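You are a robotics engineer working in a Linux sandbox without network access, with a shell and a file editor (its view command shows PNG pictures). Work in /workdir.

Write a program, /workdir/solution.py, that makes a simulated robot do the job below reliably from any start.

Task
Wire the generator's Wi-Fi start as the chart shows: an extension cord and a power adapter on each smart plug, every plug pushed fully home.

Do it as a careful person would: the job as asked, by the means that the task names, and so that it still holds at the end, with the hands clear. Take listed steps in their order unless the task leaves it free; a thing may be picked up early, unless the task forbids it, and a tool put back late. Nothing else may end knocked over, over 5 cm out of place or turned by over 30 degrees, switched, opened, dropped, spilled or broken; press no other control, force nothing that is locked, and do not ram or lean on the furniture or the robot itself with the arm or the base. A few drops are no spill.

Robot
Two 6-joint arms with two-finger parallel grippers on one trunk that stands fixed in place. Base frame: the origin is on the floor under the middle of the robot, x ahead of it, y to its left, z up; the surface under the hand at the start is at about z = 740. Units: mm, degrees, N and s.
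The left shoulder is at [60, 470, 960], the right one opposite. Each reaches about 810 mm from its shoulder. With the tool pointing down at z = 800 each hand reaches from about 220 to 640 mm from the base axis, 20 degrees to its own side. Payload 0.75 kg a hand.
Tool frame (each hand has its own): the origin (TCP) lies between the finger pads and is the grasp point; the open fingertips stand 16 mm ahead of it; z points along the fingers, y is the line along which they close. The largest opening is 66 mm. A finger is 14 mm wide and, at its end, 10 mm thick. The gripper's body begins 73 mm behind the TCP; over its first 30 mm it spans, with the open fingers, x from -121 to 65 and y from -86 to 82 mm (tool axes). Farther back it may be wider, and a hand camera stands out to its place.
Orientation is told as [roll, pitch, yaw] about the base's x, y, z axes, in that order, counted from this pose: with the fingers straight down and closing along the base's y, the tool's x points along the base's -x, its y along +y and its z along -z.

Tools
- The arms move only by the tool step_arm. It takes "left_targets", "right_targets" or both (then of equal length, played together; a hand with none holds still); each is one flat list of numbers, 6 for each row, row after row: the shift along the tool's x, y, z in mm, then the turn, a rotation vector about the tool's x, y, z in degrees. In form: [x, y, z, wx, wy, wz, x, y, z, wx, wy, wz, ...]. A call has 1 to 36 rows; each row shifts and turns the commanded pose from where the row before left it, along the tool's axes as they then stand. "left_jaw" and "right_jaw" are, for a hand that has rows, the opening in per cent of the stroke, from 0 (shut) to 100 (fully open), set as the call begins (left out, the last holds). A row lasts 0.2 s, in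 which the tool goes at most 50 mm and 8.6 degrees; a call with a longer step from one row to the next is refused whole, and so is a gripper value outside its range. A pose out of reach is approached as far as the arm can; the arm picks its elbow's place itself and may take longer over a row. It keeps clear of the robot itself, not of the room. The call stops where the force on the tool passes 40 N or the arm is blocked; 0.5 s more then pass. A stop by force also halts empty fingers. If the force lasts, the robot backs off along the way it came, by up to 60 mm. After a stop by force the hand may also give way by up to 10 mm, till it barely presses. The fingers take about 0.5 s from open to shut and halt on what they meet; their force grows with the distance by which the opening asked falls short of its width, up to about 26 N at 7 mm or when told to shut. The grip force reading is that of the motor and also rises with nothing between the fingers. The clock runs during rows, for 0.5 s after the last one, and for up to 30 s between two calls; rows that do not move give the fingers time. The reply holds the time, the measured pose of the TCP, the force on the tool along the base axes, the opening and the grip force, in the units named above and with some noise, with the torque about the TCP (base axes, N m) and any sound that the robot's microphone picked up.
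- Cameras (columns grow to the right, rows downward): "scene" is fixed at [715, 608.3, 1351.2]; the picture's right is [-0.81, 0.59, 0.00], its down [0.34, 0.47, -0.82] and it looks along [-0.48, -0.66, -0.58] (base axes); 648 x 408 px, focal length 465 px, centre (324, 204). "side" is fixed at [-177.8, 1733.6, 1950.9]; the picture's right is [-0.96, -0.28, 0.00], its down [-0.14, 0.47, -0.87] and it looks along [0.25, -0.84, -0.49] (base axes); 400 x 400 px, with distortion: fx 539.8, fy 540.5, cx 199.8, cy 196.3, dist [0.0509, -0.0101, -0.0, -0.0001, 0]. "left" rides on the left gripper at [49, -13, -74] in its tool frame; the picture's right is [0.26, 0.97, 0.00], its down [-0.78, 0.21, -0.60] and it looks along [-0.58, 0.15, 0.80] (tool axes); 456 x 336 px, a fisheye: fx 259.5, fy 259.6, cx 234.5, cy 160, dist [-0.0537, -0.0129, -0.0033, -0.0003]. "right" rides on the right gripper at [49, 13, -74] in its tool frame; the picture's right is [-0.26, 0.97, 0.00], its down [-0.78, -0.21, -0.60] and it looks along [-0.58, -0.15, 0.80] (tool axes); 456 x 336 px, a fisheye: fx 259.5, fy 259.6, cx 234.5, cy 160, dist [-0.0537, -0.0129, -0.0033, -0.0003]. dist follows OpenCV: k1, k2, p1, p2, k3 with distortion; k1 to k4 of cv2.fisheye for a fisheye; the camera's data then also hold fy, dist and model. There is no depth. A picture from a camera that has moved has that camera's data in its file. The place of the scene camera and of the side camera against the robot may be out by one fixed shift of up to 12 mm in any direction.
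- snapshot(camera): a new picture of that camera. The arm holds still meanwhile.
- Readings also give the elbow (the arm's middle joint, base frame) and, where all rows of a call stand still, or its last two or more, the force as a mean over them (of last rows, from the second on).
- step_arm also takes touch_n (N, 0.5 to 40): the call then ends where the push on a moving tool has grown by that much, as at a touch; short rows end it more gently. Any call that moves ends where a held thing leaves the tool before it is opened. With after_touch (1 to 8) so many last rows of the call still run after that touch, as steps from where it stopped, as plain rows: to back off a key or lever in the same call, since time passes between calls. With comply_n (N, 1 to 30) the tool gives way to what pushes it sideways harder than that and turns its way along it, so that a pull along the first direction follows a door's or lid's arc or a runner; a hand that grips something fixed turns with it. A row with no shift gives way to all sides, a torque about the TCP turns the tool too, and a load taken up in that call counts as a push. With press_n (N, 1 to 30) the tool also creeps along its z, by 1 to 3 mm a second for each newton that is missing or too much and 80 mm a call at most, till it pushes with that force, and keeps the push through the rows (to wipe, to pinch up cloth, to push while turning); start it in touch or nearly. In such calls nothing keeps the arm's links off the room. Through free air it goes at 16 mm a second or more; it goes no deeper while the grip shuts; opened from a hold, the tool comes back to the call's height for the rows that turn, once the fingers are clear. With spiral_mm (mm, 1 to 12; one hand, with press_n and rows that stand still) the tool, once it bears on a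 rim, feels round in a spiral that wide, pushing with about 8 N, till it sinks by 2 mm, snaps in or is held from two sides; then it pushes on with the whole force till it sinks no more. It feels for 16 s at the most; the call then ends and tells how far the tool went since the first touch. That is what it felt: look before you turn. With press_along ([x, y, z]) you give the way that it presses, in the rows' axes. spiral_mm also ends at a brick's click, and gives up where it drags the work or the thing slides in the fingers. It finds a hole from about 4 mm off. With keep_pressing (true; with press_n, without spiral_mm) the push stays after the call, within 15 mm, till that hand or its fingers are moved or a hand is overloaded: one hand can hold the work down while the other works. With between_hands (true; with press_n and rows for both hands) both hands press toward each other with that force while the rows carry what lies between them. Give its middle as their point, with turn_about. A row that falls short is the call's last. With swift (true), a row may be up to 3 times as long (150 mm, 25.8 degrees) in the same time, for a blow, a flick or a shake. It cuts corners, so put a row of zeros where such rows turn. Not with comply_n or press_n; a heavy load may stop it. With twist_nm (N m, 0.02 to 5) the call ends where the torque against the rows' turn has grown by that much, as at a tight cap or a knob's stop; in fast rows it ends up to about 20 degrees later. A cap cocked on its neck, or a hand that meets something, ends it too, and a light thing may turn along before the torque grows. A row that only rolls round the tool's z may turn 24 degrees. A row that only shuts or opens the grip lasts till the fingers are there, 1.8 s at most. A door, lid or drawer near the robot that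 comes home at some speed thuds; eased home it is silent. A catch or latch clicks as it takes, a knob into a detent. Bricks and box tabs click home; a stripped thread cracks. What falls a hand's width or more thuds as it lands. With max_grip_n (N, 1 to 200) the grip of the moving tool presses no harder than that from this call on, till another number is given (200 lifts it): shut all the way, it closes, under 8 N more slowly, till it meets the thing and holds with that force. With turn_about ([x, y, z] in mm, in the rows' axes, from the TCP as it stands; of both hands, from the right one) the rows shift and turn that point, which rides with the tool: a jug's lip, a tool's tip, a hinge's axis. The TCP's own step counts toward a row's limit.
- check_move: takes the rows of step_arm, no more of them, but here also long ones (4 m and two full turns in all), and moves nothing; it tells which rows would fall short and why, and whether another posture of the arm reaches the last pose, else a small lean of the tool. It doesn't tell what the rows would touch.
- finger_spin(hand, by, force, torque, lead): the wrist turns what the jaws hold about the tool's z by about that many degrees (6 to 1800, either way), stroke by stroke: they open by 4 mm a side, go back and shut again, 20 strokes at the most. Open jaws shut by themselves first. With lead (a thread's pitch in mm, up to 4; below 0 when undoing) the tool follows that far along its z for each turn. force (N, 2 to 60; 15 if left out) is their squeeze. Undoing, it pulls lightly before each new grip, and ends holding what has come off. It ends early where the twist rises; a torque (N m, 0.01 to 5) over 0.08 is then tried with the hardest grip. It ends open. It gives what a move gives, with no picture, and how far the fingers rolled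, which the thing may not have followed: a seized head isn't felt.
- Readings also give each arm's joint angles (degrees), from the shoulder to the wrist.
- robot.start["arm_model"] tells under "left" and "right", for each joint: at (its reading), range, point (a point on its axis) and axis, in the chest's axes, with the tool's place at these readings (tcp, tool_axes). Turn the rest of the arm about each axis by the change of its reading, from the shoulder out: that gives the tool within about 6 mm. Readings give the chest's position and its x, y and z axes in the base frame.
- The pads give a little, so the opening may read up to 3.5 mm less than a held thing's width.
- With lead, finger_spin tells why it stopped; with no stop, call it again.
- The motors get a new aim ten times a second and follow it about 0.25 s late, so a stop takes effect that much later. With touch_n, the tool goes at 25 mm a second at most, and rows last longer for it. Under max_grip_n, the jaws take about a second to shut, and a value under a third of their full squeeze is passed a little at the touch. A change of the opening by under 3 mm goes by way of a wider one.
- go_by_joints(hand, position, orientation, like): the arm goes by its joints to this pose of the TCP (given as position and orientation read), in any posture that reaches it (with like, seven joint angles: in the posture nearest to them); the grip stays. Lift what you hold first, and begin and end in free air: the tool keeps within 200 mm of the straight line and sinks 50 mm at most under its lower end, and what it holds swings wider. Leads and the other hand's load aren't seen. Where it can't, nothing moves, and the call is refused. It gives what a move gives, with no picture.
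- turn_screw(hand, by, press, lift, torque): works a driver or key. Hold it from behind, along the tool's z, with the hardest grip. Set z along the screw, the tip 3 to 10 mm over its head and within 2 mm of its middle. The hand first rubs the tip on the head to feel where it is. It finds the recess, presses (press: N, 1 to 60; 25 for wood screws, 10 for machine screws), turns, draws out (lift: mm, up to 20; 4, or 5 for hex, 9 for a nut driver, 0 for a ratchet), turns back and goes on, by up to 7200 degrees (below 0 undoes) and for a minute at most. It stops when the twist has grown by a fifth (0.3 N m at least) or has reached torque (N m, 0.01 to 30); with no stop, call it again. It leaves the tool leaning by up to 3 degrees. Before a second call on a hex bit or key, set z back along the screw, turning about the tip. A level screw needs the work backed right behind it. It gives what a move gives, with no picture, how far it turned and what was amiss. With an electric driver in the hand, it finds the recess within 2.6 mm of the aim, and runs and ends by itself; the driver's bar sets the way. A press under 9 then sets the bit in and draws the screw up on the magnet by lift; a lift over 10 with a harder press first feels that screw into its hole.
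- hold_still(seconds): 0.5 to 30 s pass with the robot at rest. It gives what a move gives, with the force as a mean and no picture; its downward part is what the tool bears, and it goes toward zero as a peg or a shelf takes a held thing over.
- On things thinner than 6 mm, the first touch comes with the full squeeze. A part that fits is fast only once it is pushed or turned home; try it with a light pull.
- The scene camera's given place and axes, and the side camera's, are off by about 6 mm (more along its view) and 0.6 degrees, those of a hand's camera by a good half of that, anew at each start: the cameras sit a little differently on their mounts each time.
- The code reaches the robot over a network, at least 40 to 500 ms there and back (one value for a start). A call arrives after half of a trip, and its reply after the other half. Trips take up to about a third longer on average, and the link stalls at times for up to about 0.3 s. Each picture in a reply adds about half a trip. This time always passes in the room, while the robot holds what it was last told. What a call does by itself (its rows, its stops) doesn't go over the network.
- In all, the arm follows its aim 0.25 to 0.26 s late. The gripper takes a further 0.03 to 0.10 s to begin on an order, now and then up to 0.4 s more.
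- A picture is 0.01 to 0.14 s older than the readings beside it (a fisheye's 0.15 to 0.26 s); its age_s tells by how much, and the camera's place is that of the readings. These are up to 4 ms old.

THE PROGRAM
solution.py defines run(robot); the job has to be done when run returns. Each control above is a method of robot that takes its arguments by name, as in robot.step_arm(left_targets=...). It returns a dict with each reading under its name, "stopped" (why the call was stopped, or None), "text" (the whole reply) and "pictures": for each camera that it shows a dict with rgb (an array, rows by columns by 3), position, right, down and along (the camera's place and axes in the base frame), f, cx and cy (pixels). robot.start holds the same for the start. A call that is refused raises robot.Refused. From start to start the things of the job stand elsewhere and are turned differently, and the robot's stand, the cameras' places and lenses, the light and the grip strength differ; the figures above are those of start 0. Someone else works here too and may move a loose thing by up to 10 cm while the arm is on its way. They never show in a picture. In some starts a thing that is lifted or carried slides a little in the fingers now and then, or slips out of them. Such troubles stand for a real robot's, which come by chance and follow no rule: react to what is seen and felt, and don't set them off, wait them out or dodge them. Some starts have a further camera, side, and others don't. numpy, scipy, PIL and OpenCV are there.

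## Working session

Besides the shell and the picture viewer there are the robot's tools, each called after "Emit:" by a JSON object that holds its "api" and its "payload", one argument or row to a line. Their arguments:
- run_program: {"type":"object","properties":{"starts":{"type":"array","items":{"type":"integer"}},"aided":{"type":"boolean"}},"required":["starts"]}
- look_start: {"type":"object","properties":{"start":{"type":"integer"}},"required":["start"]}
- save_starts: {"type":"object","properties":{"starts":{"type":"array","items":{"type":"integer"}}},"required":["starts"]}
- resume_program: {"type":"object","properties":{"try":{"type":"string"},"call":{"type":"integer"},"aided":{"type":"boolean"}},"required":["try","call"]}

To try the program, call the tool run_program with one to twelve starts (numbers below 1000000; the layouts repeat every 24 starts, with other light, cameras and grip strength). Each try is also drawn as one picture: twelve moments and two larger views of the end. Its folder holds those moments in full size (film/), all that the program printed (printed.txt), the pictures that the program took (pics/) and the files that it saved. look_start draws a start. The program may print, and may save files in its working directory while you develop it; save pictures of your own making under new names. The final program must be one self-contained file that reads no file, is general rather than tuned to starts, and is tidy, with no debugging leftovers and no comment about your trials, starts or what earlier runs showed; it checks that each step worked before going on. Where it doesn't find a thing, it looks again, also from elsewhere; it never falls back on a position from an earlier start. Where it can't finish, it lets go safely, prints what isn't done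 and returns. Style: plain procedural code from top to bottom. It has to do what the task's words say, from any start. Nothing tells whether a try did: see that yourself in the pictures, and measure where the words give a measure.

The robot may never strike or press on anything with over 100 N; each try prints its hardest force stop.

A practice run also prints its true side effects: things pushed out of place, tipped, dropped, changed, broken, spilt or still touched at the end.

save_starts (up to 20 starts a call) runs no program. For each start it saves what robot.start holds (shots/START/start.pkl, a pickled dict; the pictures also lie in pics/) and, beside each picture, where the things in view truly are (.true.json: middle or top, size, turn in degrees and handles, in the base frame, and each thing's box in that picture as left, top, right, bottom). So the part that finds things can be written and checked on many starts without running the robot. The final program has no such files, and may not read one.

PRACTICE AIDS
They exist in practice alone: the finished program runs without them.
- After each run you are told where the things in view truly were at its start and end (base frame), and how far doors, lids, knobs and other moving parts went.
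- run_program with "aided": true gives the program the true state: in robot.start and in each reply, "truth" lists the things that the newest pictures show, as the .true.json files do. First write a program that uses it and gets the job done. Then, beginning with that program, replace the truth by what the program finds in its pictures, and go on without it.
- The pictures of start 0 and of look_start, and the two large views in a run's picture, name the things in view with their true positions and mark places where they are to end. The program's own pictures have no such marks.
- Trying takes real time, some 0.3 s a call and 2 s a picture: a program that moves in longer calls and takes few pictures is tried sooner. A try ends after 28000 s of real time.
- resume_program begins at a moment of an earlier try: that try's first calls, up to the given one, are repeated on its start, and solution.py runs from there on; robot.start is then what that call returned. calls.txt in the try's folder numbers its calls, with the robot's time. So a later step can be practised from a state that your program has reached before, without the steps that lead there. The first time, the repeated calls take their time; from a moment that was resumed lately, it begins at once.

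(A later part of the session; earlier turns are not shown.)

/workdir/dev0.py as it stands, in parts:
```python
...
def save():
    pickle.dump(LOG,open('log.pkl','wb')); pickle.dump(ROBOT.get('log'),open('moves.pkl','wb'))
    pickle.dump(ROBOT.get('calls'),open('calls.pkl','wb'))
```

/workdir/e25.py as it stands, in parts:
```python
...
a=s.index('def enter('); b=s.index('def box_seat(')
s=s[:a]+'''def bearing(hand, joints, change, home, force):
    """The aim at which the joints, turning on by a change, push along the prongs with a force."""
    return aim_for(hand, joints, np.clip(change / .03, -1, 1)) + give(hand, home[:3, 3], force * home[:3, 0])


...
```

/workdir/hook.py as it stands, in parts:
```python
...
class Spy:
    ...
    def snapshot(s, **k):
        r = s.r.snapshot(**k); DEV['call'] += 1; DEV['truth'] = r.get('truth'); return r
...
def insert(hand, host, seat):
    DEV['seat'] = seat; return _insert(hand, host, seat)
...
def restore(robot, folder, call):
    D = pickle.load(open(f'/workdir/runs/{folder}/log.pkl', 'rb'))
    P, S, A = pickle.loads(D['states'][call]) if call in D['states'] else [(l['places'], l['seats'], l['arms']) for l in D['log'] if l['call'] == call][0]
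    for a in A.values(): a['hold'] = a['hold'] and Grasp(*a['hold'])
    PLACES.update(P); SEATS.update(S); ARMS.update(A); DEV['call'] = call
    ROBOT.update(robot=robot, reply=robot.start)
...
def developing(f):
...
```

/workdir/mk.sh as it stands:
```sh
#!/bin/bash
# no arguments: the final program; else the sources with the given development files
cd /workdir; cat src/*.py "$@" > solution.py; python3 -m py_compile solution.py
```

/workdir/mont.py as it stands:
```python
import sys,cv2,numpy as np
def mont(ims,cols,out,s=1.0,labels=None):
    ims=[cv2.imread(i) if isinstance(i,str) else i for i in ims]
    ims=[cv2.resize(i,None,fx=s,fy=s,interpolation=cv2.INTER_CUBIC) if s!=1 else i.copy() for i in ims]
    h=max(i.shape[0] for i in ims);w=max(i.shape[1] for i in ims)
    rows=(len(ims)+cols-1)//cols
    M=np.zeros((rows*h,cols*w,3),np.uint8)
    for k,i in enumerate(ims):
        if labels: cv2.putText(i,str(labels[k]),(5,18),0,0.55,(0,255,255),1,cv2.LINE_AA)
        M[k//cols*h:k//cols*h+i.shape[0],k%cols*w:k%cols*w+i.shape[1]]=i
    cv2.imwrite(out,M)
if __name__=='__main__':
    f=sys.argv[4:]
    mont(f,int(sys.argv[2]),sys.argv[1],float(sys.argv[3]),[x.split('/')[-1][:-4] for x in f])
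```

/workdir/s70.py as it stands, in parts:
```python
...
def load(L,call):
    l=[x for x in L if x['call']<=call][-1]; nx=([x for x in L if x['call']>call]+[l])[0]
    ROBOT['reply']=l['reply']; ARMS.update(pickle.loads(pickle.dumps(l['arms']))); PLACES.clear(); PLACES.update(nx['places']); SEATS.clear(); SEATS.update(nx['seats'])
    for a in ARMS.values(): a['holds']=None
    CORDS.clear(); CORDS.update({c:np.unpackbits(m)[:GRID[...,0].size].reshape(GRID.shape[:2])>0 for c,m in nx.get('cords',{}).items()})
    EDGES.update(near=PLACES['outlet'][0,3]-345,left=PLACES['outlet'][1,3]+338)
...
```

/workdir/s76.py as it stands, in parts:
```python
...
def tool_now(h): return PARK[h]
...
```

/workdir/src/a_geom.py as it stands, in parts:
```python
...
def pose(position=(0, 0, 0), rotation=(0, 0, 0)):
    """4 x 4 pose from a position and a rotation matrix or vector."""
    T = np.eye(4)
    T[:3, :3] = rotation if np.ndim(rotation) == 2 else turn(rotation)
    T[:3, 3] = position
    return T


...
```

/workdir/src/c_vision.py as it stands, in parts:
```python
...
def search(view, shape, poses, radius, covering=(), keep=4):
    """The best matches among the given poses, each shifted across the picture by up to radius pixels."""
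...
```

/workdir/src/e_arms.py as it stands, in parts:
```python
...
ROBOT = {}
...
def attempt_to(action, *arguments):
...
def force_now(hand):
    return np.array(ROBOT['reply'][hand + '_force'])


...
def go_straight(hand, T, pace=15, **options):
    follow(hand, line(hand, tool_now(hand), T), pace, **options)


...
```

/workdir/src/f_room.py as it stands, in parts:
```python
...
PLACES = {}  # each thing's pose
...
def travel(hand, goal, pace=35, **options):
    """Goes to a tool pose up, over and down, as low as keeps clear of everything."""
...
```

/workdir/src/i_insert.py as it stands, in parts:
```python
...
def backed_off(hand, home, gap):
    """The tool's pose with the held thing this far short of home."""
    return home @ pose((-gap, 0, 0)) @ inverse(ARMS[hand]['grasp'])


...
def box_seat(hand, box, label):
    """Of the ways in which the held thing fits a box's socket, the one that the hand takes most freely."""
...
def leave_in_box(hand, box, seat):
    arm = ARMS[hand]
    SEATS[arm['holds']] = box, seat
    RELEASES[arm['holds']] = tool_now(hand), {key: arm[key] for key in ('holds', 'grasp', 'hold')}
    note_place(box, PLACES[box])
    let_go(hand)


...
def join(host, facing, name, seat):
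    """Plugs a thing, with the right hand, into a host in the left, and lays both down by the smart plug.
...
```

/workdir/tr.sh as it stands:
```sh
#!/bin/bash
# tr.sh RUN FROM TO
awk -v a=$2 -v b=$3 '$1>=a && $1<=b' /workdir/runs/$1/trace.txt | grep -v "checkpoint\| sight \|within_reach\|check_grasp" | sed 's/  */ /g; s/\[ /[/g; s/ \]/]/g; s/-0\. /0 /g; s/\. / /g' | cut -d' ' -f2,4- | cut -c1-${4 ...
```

View /workdir/v/b.png

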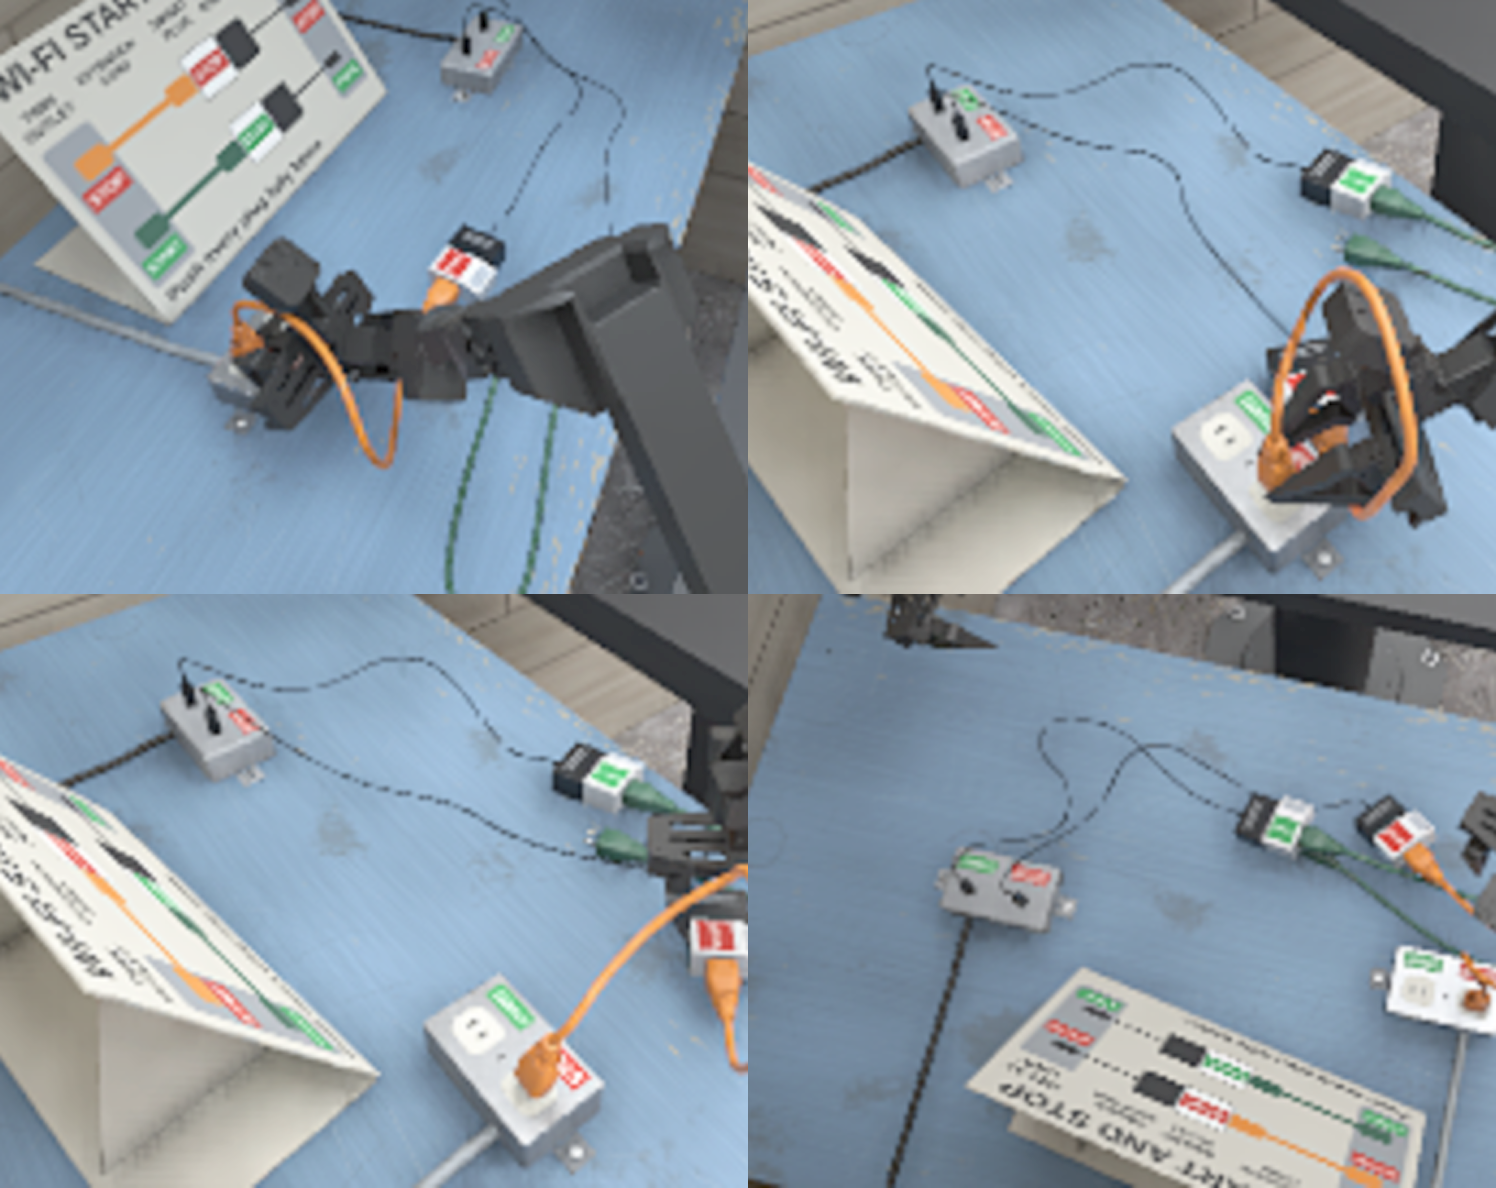

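View /workdir/v/a.png

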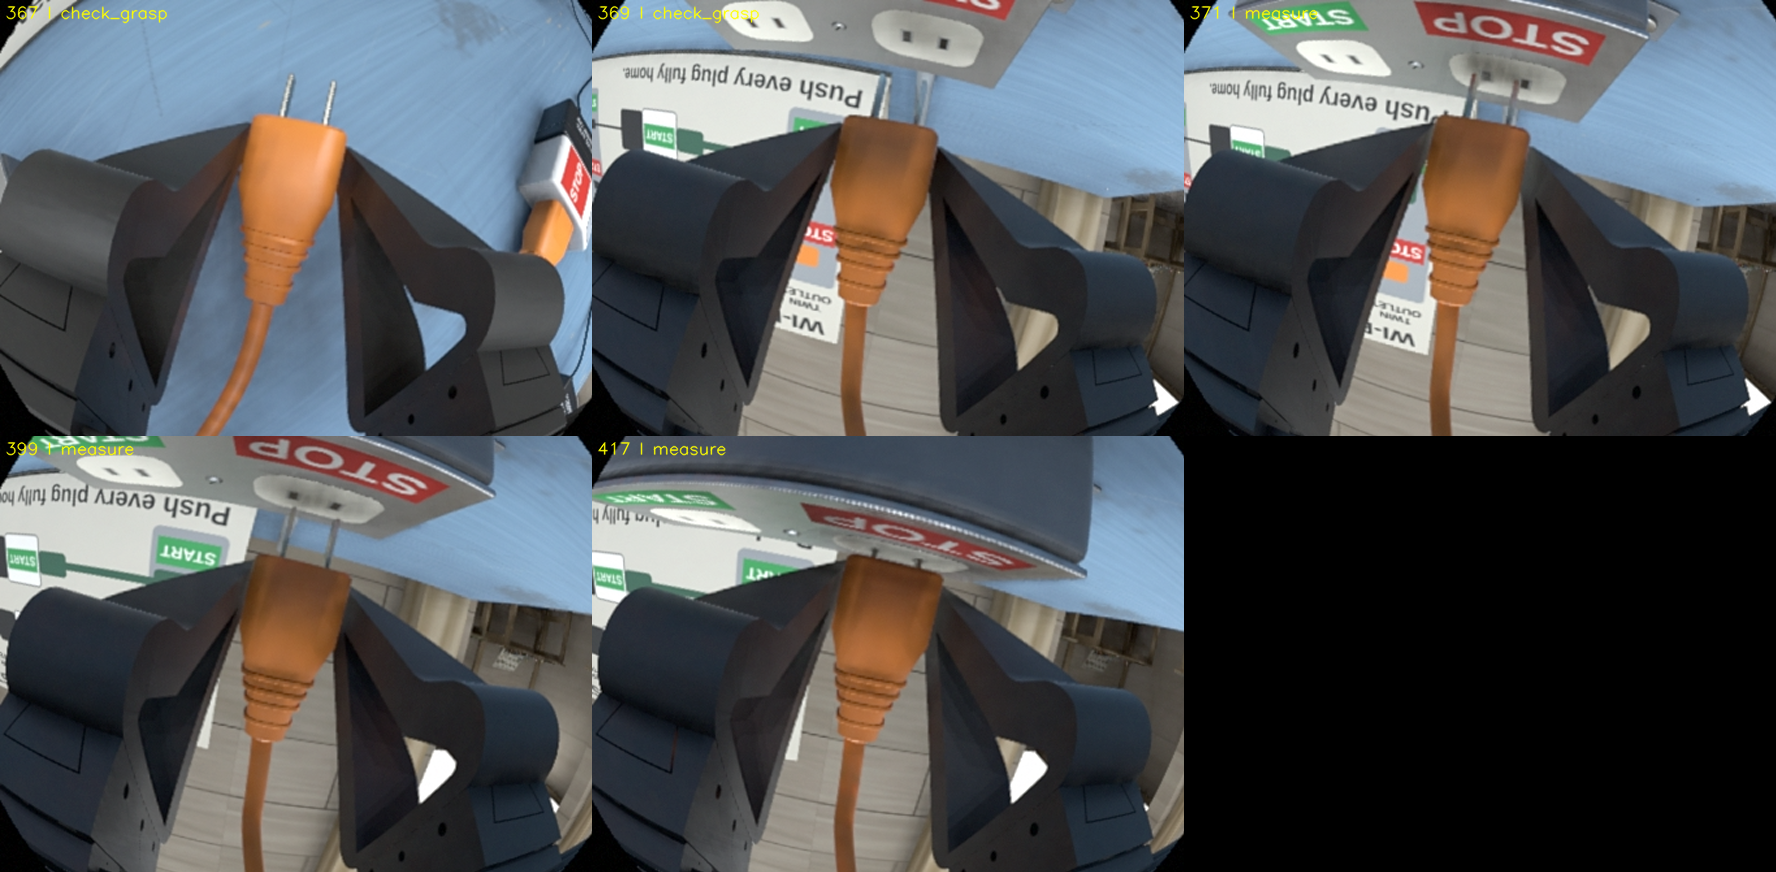

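```bash
cd /workdir && cat > s77.py <<'E'
import glob,pickle,re,numpy as np
np.set_printoptions(precision=0,suppress=True,linewidth=200)
hd=lambda T:np.degrees(np.arctan2(T[1,0],T[0,0]))
for d in sorted(glob.glob('runs/03[6-9]_start*')+glob.glob('runs/04*_start*')):
    try: L=pickle.load(open(d+'/log.pkl','rb'))['log']
    except Exception: continue
    lines=open(d+'/trace.txt').read().split('\n')
    for col,smart in (('orange','red smart plug'),('green','green smart plug')):
        cur=None
        for i,l in enumerate(lines):
            if f'take left {col} plug' in l and l.endswith('True'): cur=int(l.split()[0]); g=l.split('G(')[1]
            if cur and 'insert left outlet' in l:
                c=int(l.split()[0])
                j=next((k for k in range(i,len(lines)) if 'let_go' in lines[k] or 'recover' in lines[k]),None)
                if j is None or 'recover' in lines[j]: cur=None; continue
                e=int(lines[j].split()[0])
                tr=[m.split('TEXT')[1][:60] for m in lines[j:] if m and 'TEXT' in m and int(m.split()[0])<=e+5]
                nxt=[m.split()[2:] for m in lines[j+1:] if m and int(m.split()[0])<=e+3 and ('glance' in m or 'park left' in m)][:1]
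                s=[x for x in L if x['call']>=cur][1]; P=s['places']
                o=P['outlet'][:2,3]
                so=P[col+' socket']; pl=P[col+' plug']
                if col=='orange' or tr: print(d[5:],col[0],'o',o,'plug',pl[:2,3]-o,'%.0f'%hd(pl),'sock',so[:2,3]-o,'%.0f'%hd(so),'dist %.0f'%np.linalg.norm(so[:2,3]-o-(0,31)),' '.join(nxt[0][:4]) if nxt else '',tr[:1] or '')
                cur=None
E
python3 s77.py
```

```text
036_start48 o o [548. 198.] plug [ -93. -206.] -81 sock [-234. -198.] -101 dist 327 glance left red smart 
036_start49 o o [597. 260.] plug [-165. -276.] -97 sock [-248. -266.] -102 dist 387 glance left red smart 
036_start50 o o [600. 205.] plug [-80.  93.] -47 sock [-114. -121.] -101 dist 190 glance left red smart 
036_start51 o o [594. 252.] plug [-102. -243.] -92 sock [-183. -242.] -100 dist 328 glance left red smart 
036_start52 o o [601. 203.] plug [-101. -194.] -80 sock [-168. -211.] -87 dist 295 glance left red smart 
036_start53 o o [603. 202.] plug [ -92. -153.] -66 sock [-173. -194.] -78 dist 284 glance left red smart 
036_start54 o o [596. 204.] plug [ -95. -169.] -73 sock [-160. -197.] -79 dist 278 glance left red smart 
036_start56 o o [594. 254.] plug [ -45. -164.] -72 sock [-143. -195.] -87 dist 267 glance left red smart 
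036_start57 o o [551. 152.] plug [ -66. -109.] -45 sock [-131. -168.] -51 dist 238 glance left red smart 
037_start58 o o [597. 250.] plug [-89. -44.] -40 sock [-141. -170.] -69 dist 246 glance left red smart 
037_start60 o o [550. 254.] plug [ -47. -261.] -92 sock [-124. -274.] -92 dist 329 glance left red smart 
037_start61 o o [602. 247.] plug [ -62. -160.] -86 sock [-163. -159.] -100 dist 250 glance left red smart 
037_start62 o o [596. 250.] plug [-172. -276.] -85 sock [-286. -283.] -102 dist 425 glance left red smart 
037_start64 o o [606. 247.] plug [-226. -306.] -83 sock [-288. -331.] -87 dist 463 glance left red smart 
037_start79 o o [553. 155.] plug [ -9. 103.] -30 sock [ -76. -233.] -79 dist 274 glance left red smart 
037_start81 o o [551. 151.] plug [-132.  -32.] -76 sock [-214.  -41.] -79 dist 225 glance left green plug 
037_start83 o o [600. 201.] plug [ -64. -146.] -52 sock [-139. -210.] -60 dist 278 glance left red smart 
038_start103 o o [552. 155.] plug [ -52. -196.] -78 sock [-103. -231.] -77 dist 282 glance left red smart 
038_start105 o o [552. 152.] plug [ -66. -109.] -51 sock [-133. -170.] -62 dist 241 glance left red smart 
038_start106 o o [598. 251.] plug [ -69. -157.] -67 sock [-166. -194.] -79 dist 280 glance left red smart 
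038_start111 o o [594. 254.] plug [-88. -47.] -37 sock [-149. -106.] -67 dist 202 glance left red smart 
038_start112 o o [605. 244.] plug [-279. -366.] -117 sock [-152. -374.] -67 dist 432 glance left red smart 
038_start116 o o [605. 245.] plug [-101.  -22.] -123 sock [-106.  -77.] -110 dist 151 glance left red smart 
038_start119 o o [552. 249.] plug [-102. -144.] -86 sock [-258. -125.] -103 dist 302 glance left red smart 
038_start98 o o [603. 206.] plug [ -49. -187.] -78 sock [-139. -219.] -90 dist 286 glance left red smart 
041_start122 o o [602. 206.] plug [ -54. -185.] -78 sock [-138. -218.] -89 dist 285 glance left red smart 
041_start127 o o [552. 154.] plug [ -59. -185.] -57 sock [-123. -237.] -66 dist 295 glance left red smart 
041_start130 o o [599. 250.] plug [ -59. -167.] -69 sock [-151. -190.] -85 dist 268 glance left red smart 
041_start134 o o [596. 251.] plug [-169. -289.] -86 sock [-294. -298.] -104 dist 441 glance left red smart 
041_start137 o o [599. 258.] plug [ -77. -274.] -71 sock [-132. -301.] -76 dist 357 glance left red smart 
041_start140 o o [604. 245.] plug [ -59. -151.] -72 sock [-159. -150.] -83 dist 241 glance left red smart 
041_start141 o o [598. 199.] plug [ -93. -112.] -55 sock [-157. -210.] -77 dist 287 glance left red smart 
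041_start143 o o [548. 249.] plug [ -26. -251.] -84 sock [-109. -252.] -90 dist 304 glance left red smart 
042_start146 o o [602. 207.] plug [ -76. -241.] -49 sock [-192. -331.] -71 dist 410 glance left red smart 
042_start151 o o [551. 154.] plug [ -98. -125.] -71 sock [-144. -175.] -72 dist 251 glance left red smart 
042_start154 o o [598. 250.] plug [  17. -148.] -49 sock [-132. -215.] -78 dist 279 glance left red smart 
042_start155 o o [602. 202.] plug [ -20. -190.] -46 sock [ -92. -265.] -62 dist 310 glance left red smart 
042_start164 o o [605. 247.] plug [ -96. -198.] -79 sock [-177. -176.] -85 dist 273 glance left red smart 
042_start165 o o [597. 199.] plug [ -53. -189.] -76 sock [-152. -209.] -83 dist 284 glance left red smart 
042_start167 o o [551. 249.] plug [  -7. -205.] -51 sock [-143. -310.] -90 dist 370 glance left red smart 
043_start168 o o [546. 198.] plug [ -80. -255.] -75 sock [-149. -251.] -66 dist 319 glance left red smart 
043_start184 o o [605. 248.] plug [-153. -376.] -81 sock [-285. -403.] -101 dist 519 glance left red smart 
043_start186 o o [597. 201.] plug [ -91. -153.] -61 sock [-155. -201.] -73 dist 279 glance left red smart 
043_start187 o o [592. 254.] plug [ -73. -174.] -68 sock [-145. -209.] -76 dist 280 glance left red smart 
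043_start190 o o [598. 254.] plug [ -50. -237.] -51 sock [-119. -289.] -61 dist 341 glance left red smart 
043_start192 o o [547. 198.] plug [-154. -265.] -104 sock [-250.  -94.] -108 dist 280 glance left red smart 
043_start202 o o [598. 251.] plug [ -66. -238.] -52 sock [-268. -343.] -94 dist 460 glance left red smart 
043_start208 o o [606. 247.] plug [-235. -315.] -68 sock [-286. -355.] -71 dist 480 glance left red smart 
044_start216 o o [547. 198.] plug [ -12. -185.] -60 sock [ -73. -219.] -64 dist 261 glance left red smart 
044_start223 o o [553. 154.] plug [ -75. -182.] -61 sock [-143. -207.] -70 dist 277 glance left red smart 
044_start226 o o [597. 251.] plug [-74. -64.] -56 sock [-110. -167.] -90 dist 226 glance left red smart 
044_start227 o o [601. 203.] plug [ -79. -165.] -61 sock [-161. -206.] -65 dist 287 glance left red smart 
044_start229 o o [603. 248.] plug [ -74. -172.] -75 sock [-164. -199.] -86 dist 283 glance left red smart 
044_start232 o o [605. 245.] plug [-207. -328.] -65 sock [-283. -366.] -75 dist 487 glance left red smart [" ['stopped in row 26 (left hand): the arm was blocked; the c"]
044_start236 o o [603. 247.] plug [ -62. -164.] -52 sock [-145. -221.] -69 dist 290 glance left red smart [" ['stopped in row 28 (left hand): the arm was blocked; the c"]
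044_start236 o o [603. 247.] plug [-44. 107.] -31 sock [-260.   13.] -82 dist 261 park left [" ['stopped in row 16 (left hand): the force on the tool pass"]
044_start237 o o [595. 199.] plug [ -42. -157.] -52 sock [-154. -255.] -79 dist 325 glance left red smart [" ['the left wrist leant on something, up to 12 N', 'stopped "]
```

```bash
cd /workdir && diff -r old/src_043 old/src_044 | cut -c1-170
```

```text
diff -r old/src_043/f_room.py old/src_044/f_room.py
21c21,24
< TOW = (.8, .2, 0, 0, 0, .8)  # the share of one end's shift and turn that a stiff cord passes on to its other end
---
> # When a stiff cord is moved by one end, the end to its left stays behind by these shares of its way along, aside
> # and round, from each of the three.
> LAG = np.array([(.31, -.26, -.41), (-.26, .77, .35), (-.15, .15, .25)])
> CORD_PLUGS = ('green plug', 'orange plug')
57,58c60,65
<     was, now = level(PLACES[twin(other)]), level(T @ dict(cord_ends(name))[twin(other)])
<     return was @ step(offset(inverse(was) @ now) * TOW) @ inverse(was) @ PLACES[other]
---
>     lying, now = level(PLACES[other]), level(T @ dict(cord_ends(name))[twin(other)])
>     apart = inverse(level(PLACES[twin(other)])) @ lying
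>     mirror = np.sign((1, apart[1, 3], apart[1, 3]))
>     way = offset(inverse(now @ apart) @ lying)
>     x, y, yaw = mirror * (LAG @ (mirror * way[[0, 1, 5]]))
>     return now @ apart @ pose((x, y, way[2]), (0, 0, yaw)) @ inverse(lying) @ PLACES[other]
86a94,111
> def strand(end, T):
>     """The two ends of the stretch of cord from its bend to an end that lies at T."""
>     return (carry(PLACES[end], (-BEND, 0, 0)) + carry(PLACES[twin(end)], (-BEND, 0, 0))) / 2, T[:3, 3]
> 
> 
> def beside(stretch, point):
>     """How far a point lies to the left of a stretch, seen from above."""
>     return np.cross(stretch[1] - stretch[0], point - stretch[0])[2] / length(stretch[1] - stretch[0])
> 
> 
> def tangles(end, T):
>     """How many strands of another loose cord lie across the strand to an end at T."""
>     own = strand(end, T)
>     others = [strand(other, PLACES[other]) for plug in CORD_PLUGS if plug not in [*SEATS, end, twin(end)]
>               for other in (plug, twin(plug))]
>     return sum(all(beside(a, b[0]) * beside(a, b[1]) < 0 for a, b in ((own, other), (other, own))) for other in others)
> 
> 
88c113
<     """Whether a move to T takes a cord's end onto or across the strand that leads to its other end."""
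---
>     """Whether a move to T takes a loose cord's end onto or across its own other strand, or across the other cord."""
90,94c115,117
<         bend = (carry(PLACES[end], (-BEND, 0, 0)) + carry(PLACES[twin(end)], (-BEND, 0, 0))) / 2
<         strand = PLACES[twin(end)][:3, 3] - bend
<         was, now = (np.cross(strand, U[:3, 3] - bend)[2] / length(strand) for U in (PLACES[end], T @ inside))
<         if end.replace('socket', 'plug') not in SEATS and now * np.sign(was) < min(abs(was), 40) - 8:
<             return True
---
>         was, now = (beside(strand(end, PLACES[twin(end)]), U[:3, 3]) for U in (PLACES[end], T @ inside))
>         if end.replace('socket', 'plug') not in SEATS:
>             return now * np.sign(was) < min(abs(was), 40) - 8 or tangles(end, T @ inside) > tangles(end, PLACES[end])
diff -r old/src_043/g_look.py old/src_044/g_look.py
7d6
< CORD_PLUGS = ('green plug', 'orange plug')
diff -r old/src_043/h_handle.py old/src_044/h_handle.py
18c18
<     swings = {'barrel': (0, 5, -5, 10, -10, 20, -20), 'cord': (0, 4, -4)}.get(family(name), (0,))
---
>     swings = {'barrel': (0, 5, -5, 10, -10, 20, -20), 'cord': (0, 4, -4, 9, -9, 15, -15)}.get(family(name), (0,))
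37,38c37,38
<     """The grasps that serve just to move a thing: also above a cord that lies beside it, by its tail or prongs,
<     or across its faces. Or else those by its cord."""
---
>     """The grasps that serve just to move a thing: also above a cord that lies beside it, by its tail, its prongs
>     or the socket on them, or across its faces. Or else those by its cord."""
51,52c51,53
<     if name in CORD_PLUGS and not by_cord:
<         grasps += [Grasp((13, 0), 14, facing, 0, tilt, 3, .7)
---
>     if not by_cord and cord_ends(name) and 'socket' not in name:
>         holds = [((13, 0), 14, 3, .7)] if name in CORD_PLUGS else [((17, 0), 26.6, 9, .7), ((40, 0), 17, 7, 1.1)]
>         grasps += [Grasp(point, width, facing, 0, tilt, clear, cost) for point, width, clear, cost in holds
170,171c171,172
<     start = twist(hand, grasp_pose(name, PLACES[name], grasp))
<     turns = (0, 15, -15, 30, -30) + ((45, -45) if cord_ends(name) else (60, -60, 90, -90, 135, -135, 180))
---
>     start = twist(hand, tool_now(hand) if ARMS[hand]['holds'] else grasp_pose(name, PLACES[name], grasp))
>     turns = (0, 15, -15, 30, -30, 60, -60) + ((45, -45) if cord_ends(name) else (90, -90, 135, -135, 180))
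331c332,333
<     """Moves a thing, with one of the given hands, to a place that passes a test; tells whether it could."""
---
>     """Moves a thing, with one of the given hands, to a place that passes a test; tells whether there was a way.
>     If a closer look shows that the thing lies otherwise than thought, it is left for a new plan."""
338,343c340,346
<                 find(mover, name)
<             FUMBLES.append((mover, name, grasp.point, grasp.facing))
<             take(mover, name, grasp, False)
<             put_down(mover, place)
<             FUMBLES.pop()
<             LAID.append((name, place[:3, 3]))
---
>                 seek(mover, name)
>             if grasp_ease(mover, name, PLACES[name], grasp, obstacles([name], shrink=10)) > -.2:
>                 FUMBLES.append((mover, name, grasp.point, grasp.facing))
>                 take(mover, name, grasp, False)
>                 put_down(mover, place)
>                 FUMBLES.pop()
>                 LAID.append((name, place[:3, 3]))
366c369
<     for other in loose_others(name)[:3]:
---
>     for other in [other for other in loose_others(name)[:3] if shrink or name not in loose_twins(other)]:
399a403,410
> def seek(hand, name):
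>     """Finds a thing, if need be under a smart plug."""
>     if not attempt_to(find, hand, name):
>         if family(name) == 'smart plug' or any(arm['holds'] for arm in ARMS.values()) or not unbury(name):
>             raise Trouble(f'the {name} is lost')
>         find(hand, name)
> 
> 
405,406c416,418
<     ways = [(tow, name, 0), (fetch, SIDE, name, within, 0, hand), (make_way, [hand], name, working, 0), (tow, name, 8),
<             (fetch, SIDE, name, within, 8, hand), (make_way, SIDE, name, carrying, 8), (hand_over, hand, name),
---
>     ways = [(fetch, SIDE, name, within, 0, hand), (make_way, [hand], name, working, 0),
>             (fetch, SIDE, name, within, 8, hand), (tow, name, 0), (tow, name, 8),
>             (make_way, SIDE, name, carrying, 8), (hand_over, hand, name),
422,425c434
<         if not attempt_to(find, hand, name):
<             if busy or not unbury(name):
<                 raise Trouble(f'the {name} is out of reach')
<             find(hand, name)
---
>         seek(hand, name)
426a436,437
>         if not choices and family(name) == 'cord':
>             choices = best_grasps([hand], name, grasps, obstacles([name], busy, 6), .15)
diff -r old/src_043/i_insert.py old/src_044/i_insert.py
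271c271,272
<     """Plugs a thing, with the right hand, into a host in the left, and lays both down by the smart plug."""
---
>     """Plugs a thing, with the right hand, into a host in the left, and lays both down by the smart plug.
>     If it is not seen where a cord's plug has got to meanwhile, the place is chosen from how the cord lay before."""
288,290c289,291
<     if keeper == 'right':
<         PLACES[twin(host)] = towed(twin(host), name, held_pose(keeper))
<         glance('left', twin(host), PLACES[twin(host)][:3, 3], distance=230)
---
>     place = held_pose(keeper)
>     if keeper == 'right' and not glance('left', twin(host), PLACES[twin(host)][:3, 3], distance=230):
>         place = PLACES[host] @ seat
292c293
<     note_place(ARMS[keeper]['holds'], held_pose(keeper))
---
>     note_place(ARMS[keeper]['holds'], place)
```

```bash
cd /workdir && cat > s78.py <<'E'
import glob,re,cv2,numpy as np,json,sys
from mont import mont
ims=[];lab=[]
for d in sorted(glob.glob('runs/03[6-9]_start*')+glob.glob('runs/04*_start*')):
    try: lines=open(d+'/trace.txt').read().split('\n')
    except Exception: continue
    col=None
    for i,l in enumerate(lines):
        m=re.search(r'take left (\w+) plug',l)
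        if m: col=m.group(1)
        if 'insert left outlet' in l and col==sys.argv[1]:
            j=next((k for k in range(i,len(lines)) if 'let_go' in lines[k] or 'recover' in lines[k]),None)
            if j is None: continue
            t0,t1=int(l.split()[1]),int(lines[j].split()[1])
            for f in glob.glob(d+'/film/*.png'):
                t=int(f.split('_')[-1][:-5])
                if t0<=t<=t1+3:
                    im=cv2.imread(f); ims.append((255*(im/255)**.7).astype('uint8')); lab.append(d[5:]+' %d'%t)
print(len(ims),lab)
mont(ims[:15],3,'v/a.png',1,lab[:15])
E
python3 s78.py orange
```

```text
28 ['036_start50 1112', '036_start50 1302', '036_start52 826', '036_start53 726', '036_start54 699', '036_start56 763', '037_start58 1045', '037_start60 767', '037_start61 791', '037_start62 739', '037_start64 945', '037_start83 1055', '038_start105 862', '038_start106 1276', '038_start117 854', '038_start98 815', '041_start122 778', '041_start127 833', '041_start143 994', '042_start164 935', '042_start167 906', '043_start186 771', '043_start187 798', '043_start190 690', '044_start226 1160', '044_start229 901', '044_start236 872', '044_start237 866']
```

View /workdir/v/a.png

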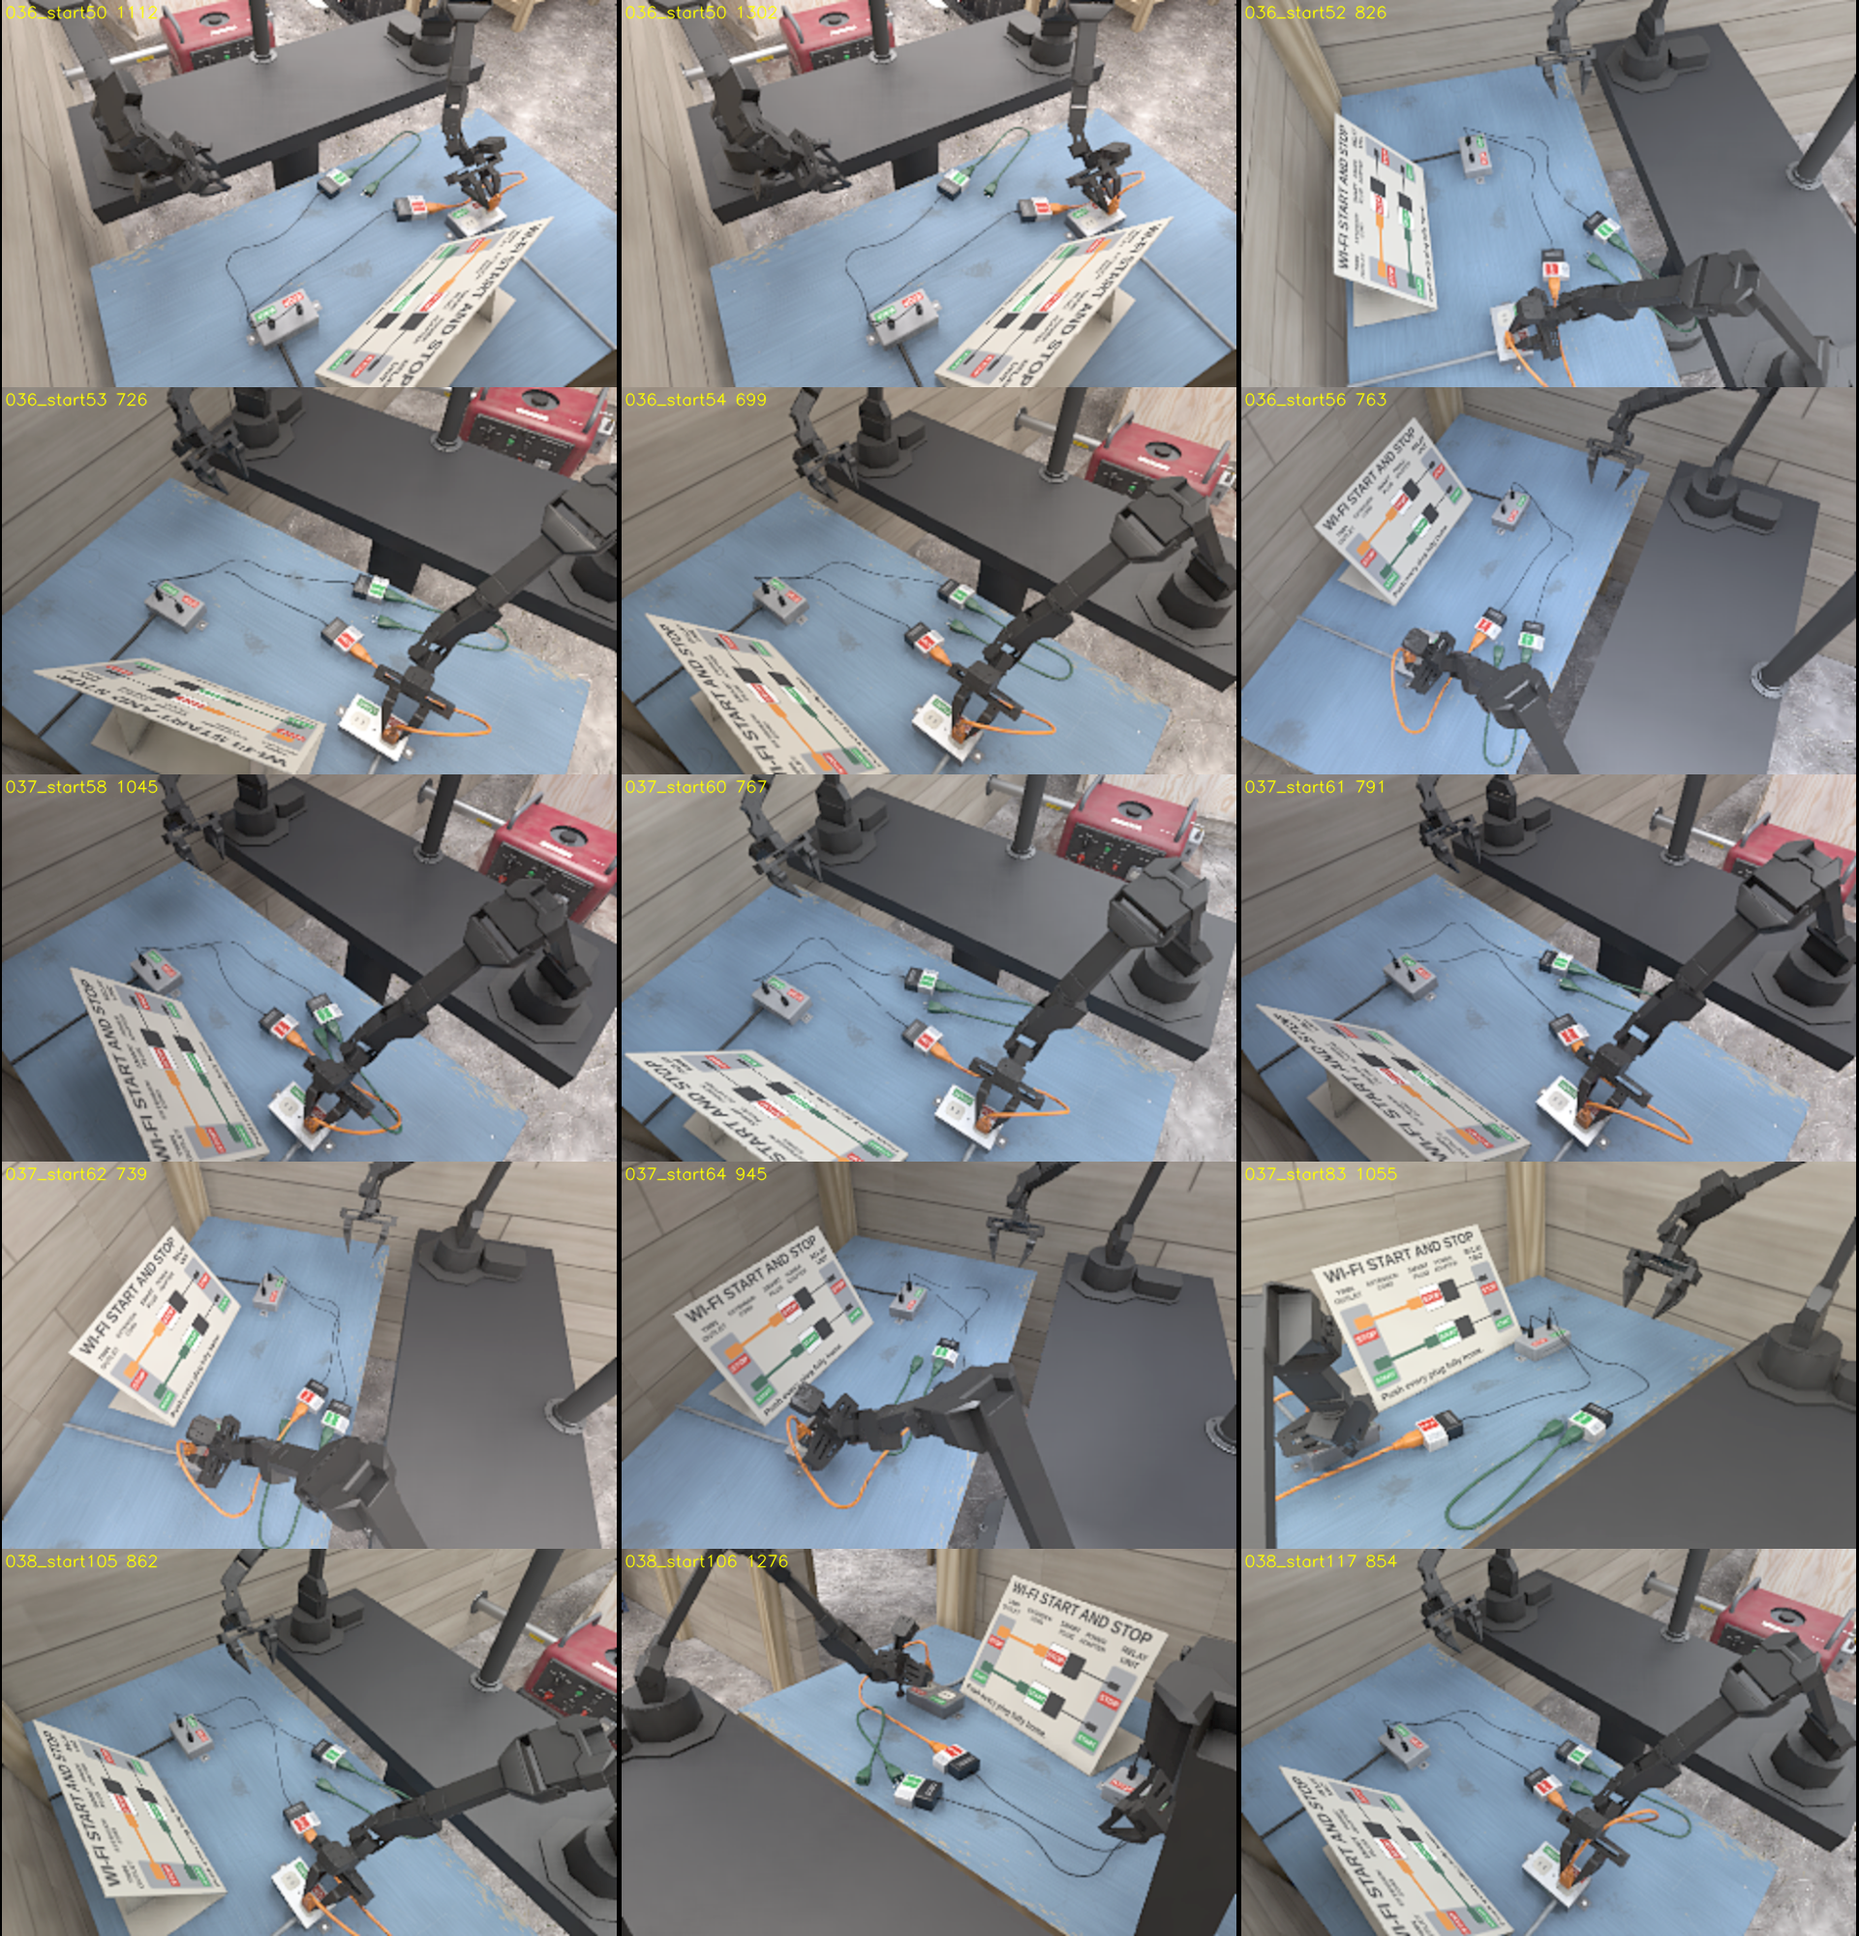

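```bash
cd /workdir && cat t5.py; cat t.py; ls runs | tail -30 | tr '\n' ' '; ./tr.sh 044_start227 416 512 170 | grep -v "fit m\|^[0-9]* *l p\|run_up\|slide" | head -150
```

```text
def slide(hand, home, spots, force, last):
    way, point, here = home[:3, 0], home[:3, 3], tool_now(hand)
    tips = prong_tips(hand, home)
    path = [joints_now(hand)]
    for spot in spots:
        path.append(solve_near(hand, pose(home[:3, :3] @ (1, *(spot - tips[1:]))) @ here, path[-1]))
    aims = [aim_for(hand, q, np.clip((q - before) / .03, -1, 1)) + give(hand, point, force * way) for before, q in zip(path, path[1:])]
    q = path[-1]
    aims += [aim_for(hand, q, np.clip((solve_near(hand, pose(way) @ forward(hand, q), q) - q) / .03, -1, 1)) + give(hand, point, last * way)]
    drive({hand: [aim for aim in aims for _ in range(2)]}, pace=3)
def trials(name, box, label, plan):
    hand = FIXTURES[box]; host = box
    park(OTHER[hand]); pick(hand, name)
    seat = DEV['seat'] = box_seat(hand, box, label)
    travel(hand, backed_off(hand, PLACES[box] @ seat, 40), pace=25)
    check_grasp(hand, host); link = PLACES[box]
    go_straight(hand, backed_off(hand, link @ seat, prong_length(hand) + 9))
    link = measure(hand, host, link, True); n = 0
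    for method, aside in plan:
        for k in range(3):
            home = link @ seat @ pose((0, *aside))
            run_up(hand, backed_off(hand, home, prong_length(hand) + 2.5), home[:3, 0], n); n += 1
            link = measure(hand, host, link); home = link @ seat
            depth, *start = prong_tips(hand, home)
            if length(np.subtract(start, aside)) < 1.2: break
        aims = onward(hand, pose(home[:3, 0] * (2 - depth)) @ tool_now(hand))
        drive({hand: aims + [aims[-1] + give(hand, home[:3, 3], 5 * home[:3, 0])]}, pace=1.5)
        link = measure(hand, host, link); home = link @ seat; ends = [prong_tips(hand, home)]
        for k in range(4):
            if ends[-1][0] > 2.4: break
            p = ends[-1][1:] / length(ends[-1][1:])
            if method == 'T6': slide(hand, home, np.array([-3 * p, (0, 0)]), 6, 10)
            if method == 'T3': slide(hand, home, np.array([-2.5 * p, (0, 0)]), 3, 10)
            if method == 'X3': slide(hand, home, np.array([-2.5 * p, (0, 0), (0, 3), (0, -3), (0, 0)]), 3, 10)
            if method == 'R3': slide(hand, home, np.array([(r * np.cos(a), 1.3 * r * np.sin(a)) for a, r in zip(np.radians(np.arange(0, 721, 90)), np.linspace(2.5, 1, 9))] + [(0, 0)]), 3, 10)
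            link = measure(hand, host, link); home = link @ seat; ends.append(prong_tips(hand, home))
        end = ends[-1]
        note('TRIAL', method, aside, 'IN' if end[0] > 2.4 else 'OUT', len(ends) - 1, *ends, 'lean %.0f' % np.degrees(np.arcsin(ARMS[hand]['grasp'][2, 0])))
        for _ in range(4):
            go_straight(hand, pose(-(max(end[0], 0) + 6) * home[:3, 0]) @ tool_now(hand), pace=4)
            if end[0] < 3: break
            link = measure(hand, host, link); end = prong_tips(hand, link @ seat)
            if end[0] < 0: break
    go_straight(hand, raised(tool_now(hand), 30)); attempt_to(check_grasp, hand, host)
def run(robot):
    survey(begin(robot))
    offs = [(1.5, 0), (-2, 0), (0, 3), (0, -1.5), (1.5, 2.5), (-2, -1.5)]
    attempt_to(trials, 'green plug', 'outlet', 'START', [(m, o) for o in offs for m in ('T3', 'T6', 'X3', 'R3')])
run = developing(run)
run = developing(run)
041_start137 041_start140 041_start141 041_start143 042_start144 042_start146 042_start151 042_start154 042_start155 042_start160 042_start164 042_start165 042_start167 043_start168 043_start178 043_start184 043_start186 043_start187 043_start190 043_start192 043_start202 043_start208 044_start216 044_start223 044_start226 044_start227 044_start229 044_start232 044_start236 044_start237 416 TEXT ['heard: snap']
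417 let_go left
419 plug_into_box green plug outlet START
419 park right
419 uncover left green plug
419 find left red smart plug
419 glance left red smart plug [446.4 -21.2 755.5] 0 200
421 find left green plug
421 glance left green plug [340.4 14.4 750.5] 0 200
423 pick left green plug
423 seek left green plug
423 find left green plug
423 glance left green plug [357.5 1.9 750.5] 0 200
425 rearrange left green plug 0
425 fetch green plug  0 left
425 park right
425 take left green plug G((-40, 0) f180 s0 t-43) False
430 before shutting: miss (base) [-1.6 0.4 0.1] F [-3 3.8 1.2]
432 opening 17.4
432 put_down left [399 -111 750.]/-85
434 let_go left
436 seek left green plug
436 find left green plug
436 glance left green plug [397.7 -96.3 749.7] 0 200
438 glance left green plug [397.7 -96.3 749.7] -50 270
440 rearrange left green plug 0
440 make_way green plug 0
440 fetch green plug  0 left
440 park left
441 seek right green plug
441 find right green plug
441 glance right green plug [417.5 -99.9 750.5] 0 200
443 take right green plug G((-14, 0) f0 s0 t0) False
450 before shutting: miss (base) [0.5 -1 -0.2] F [-2.3 -2.8 0.4]
452 opening 19.5
452 put_down right [437 -73 750.]/-93
454 let_go right
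456 park right
457 seek left green plug
457 find left green plug
457 glance left green plug [436.9 -60.2 749.2] 0 200
460 glance left green plug [436.9 -60.2 749.2] -50 270
462 glance left green plug [376.9 9.8 749.2] 0 250
464 glance left green plug [376.9 -130.2 749.2] 0 250
464 glance left green plug [506.9 -60.2 749.2] -90 250
466 glance left green plug [320 0 740.] 0 280
468 glance left green plug [320 170 740.] 0 280
470 glance left green plug [320 340 740.] 0 280
472 glance left green plug [450 0 740.] 0 280
474 take left green plug G((-14, 0) f0 s-15 t32) True
481 before shutting: miss (base) [0.9 1 0.] F [-2.4 5.3 2.3]
483 opening 19.5
484 pads [-18.4 -1 0.5] lean 32
486 insert left outlet [0 -31 0.]/180
487 pads [-18.4 -0.9 0.4] lean 32
489 pair [0.22, 0.49] dX [-1.7 -0.9 1.3 0.5 -0.3 1.3] slip [0 -0.2 -0.1 -0.1 0 -0.7]
491 pads [-18.4 -0.7 0.3] lean 31
493 pair [0.33, 0.46] dX [-1.8 0.2 1.6 0.6 -0.4 1.6] slip [-0.1 -0.2 0.1 -0.1 -0.1 -0.6]
493 tips [-18.9 -0.3 -0.7] ang [1.2 0.5 2.2]
493 enter left outlet [0 -31 0.]/180 [599 203 780.]/2
495 pair [0.29, 0.51] dX [0.1 -0.4 0 0 -0.1 0.] slip [0 0 -0.1 0 0 0.1]
495 TROUBLE the green plug is not seen at the outlet
497 pads [-18.4 -0.4 0.4] lean 31
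499 pair [0.26, 0.49] dX [-0.9 -1.5 1.2 0.6 0.1 0.7] slip [0 -0.1 0 0 0 -0.3]
500 TROUBLE the green plug does not enter the outlet
500 recover
501 park right
502 lay_down left
502 put_down left [346 -128 750.]/-103
503 TEXT ['stopped in row 9 (left hand): the force on the tool passed its limit at 41 N (the readings are from after the stop); the commanded pose is now the measured one
503 TROUBLE stopped in row 9 (left hand): the force on the tool passed its limit at 41 N (the readings are from after the stop); the commanded pose is now the measured on
504 lay_down left
504 put_down left [413 -127 750.]/-73
508 let_go left
510 TEXT ['heard: thud']
510 park left
511 plug_into_box green plug outlet START
511 park right
511 uncover left green plug
511 find left red smart plug
511 glance left red smart plug [480 76.8 755.5] 0 200
```

```bash
cd /workdir && cat > t6.py <<'E'
from PIL import Image
def shot(tag):
    r = ROBOT['robot'].r
    for cam in ('scene', 'side'):
        if cam in r.start['pictures'] or cam == 'scene':
            try: Image.fromarray(np.uint8(r.snapshot(camera=cam)['pictures'][cam]['rgb'])).save(f'x_{tag}_{cam}.png')
            except Exception as e: print(cam, e)
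def run(robot):
    restore(robot, FOLDER, CALL)
    hand, box, label = 'left', 'outlet', 'STOP'
    shot('0')
    seat = box_seat(hand, box, label)
    travel(hand, backed_off(hand, PLACES[box] @ seat, 40), pace=25)
    shot('1')
    insert(hand, box, seat)
    shot('2')
    leave_in_box(hand, box, seat)
    shot('3')
    go_straight(hand, pose((0, -70, 10)) @ tool_now(hand)); shot('4'); print(force_now(hand))
    go_straight(hand, pose((0, -70, 10)) @ tool_now(hand)); shot('5'); print(force_now(hand))
    attempt_to(find, hand, 'red smart plug'); shot('6'); print(force_now(hand), PLACES['red smart plug'][:3, 3])
run = developing(run)
E
echo "FOLDER, CALL = '044_start237', 367" > t7.py; ./mk.sh hook.py t7.py t6.py; sed -n 364,371p runs/044_start237/calls.txt; python3 -c "
import pickle
for r in ('237','236','232'): print(list(pickle.load(open('runs/044_start%s/log.pkl'%r,'rb'))['states']))"
```

```text
364 736.0 s step_arm
365 737.9 s step_arm
366 740.0 s step_arm
367 740.2 s snapshot
368 749.3 s step_arm
369 749.5 s snapshot
370 752.7 s step_arm
371 752.8 s snapshot
[18, 30, 45, 47, 57, 75, 77, 91, 102, 128, 135, 152, 163, 185, 194, 229, 240, 263, 270, 296, 308, 332, 341, 367, 423, 425, 461, 500, 502]
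[18, 28, 43, 45, 55, 77, 79, 113, 130, 158, 165, 182, 193, 219, 231, 266, 285, 305, 312, 331, 344, 367, 376, 391, 432, 434, 484, 513, 515, 619, 652, 654]
[18, 28, 45, 47, 72, 89, 91, 107, 120, 153, 160, 188, 199, 227, 237, 273, 287, 311, 319, 334, 347, 375, 400, 422, 424, 507, 550, 552]
```

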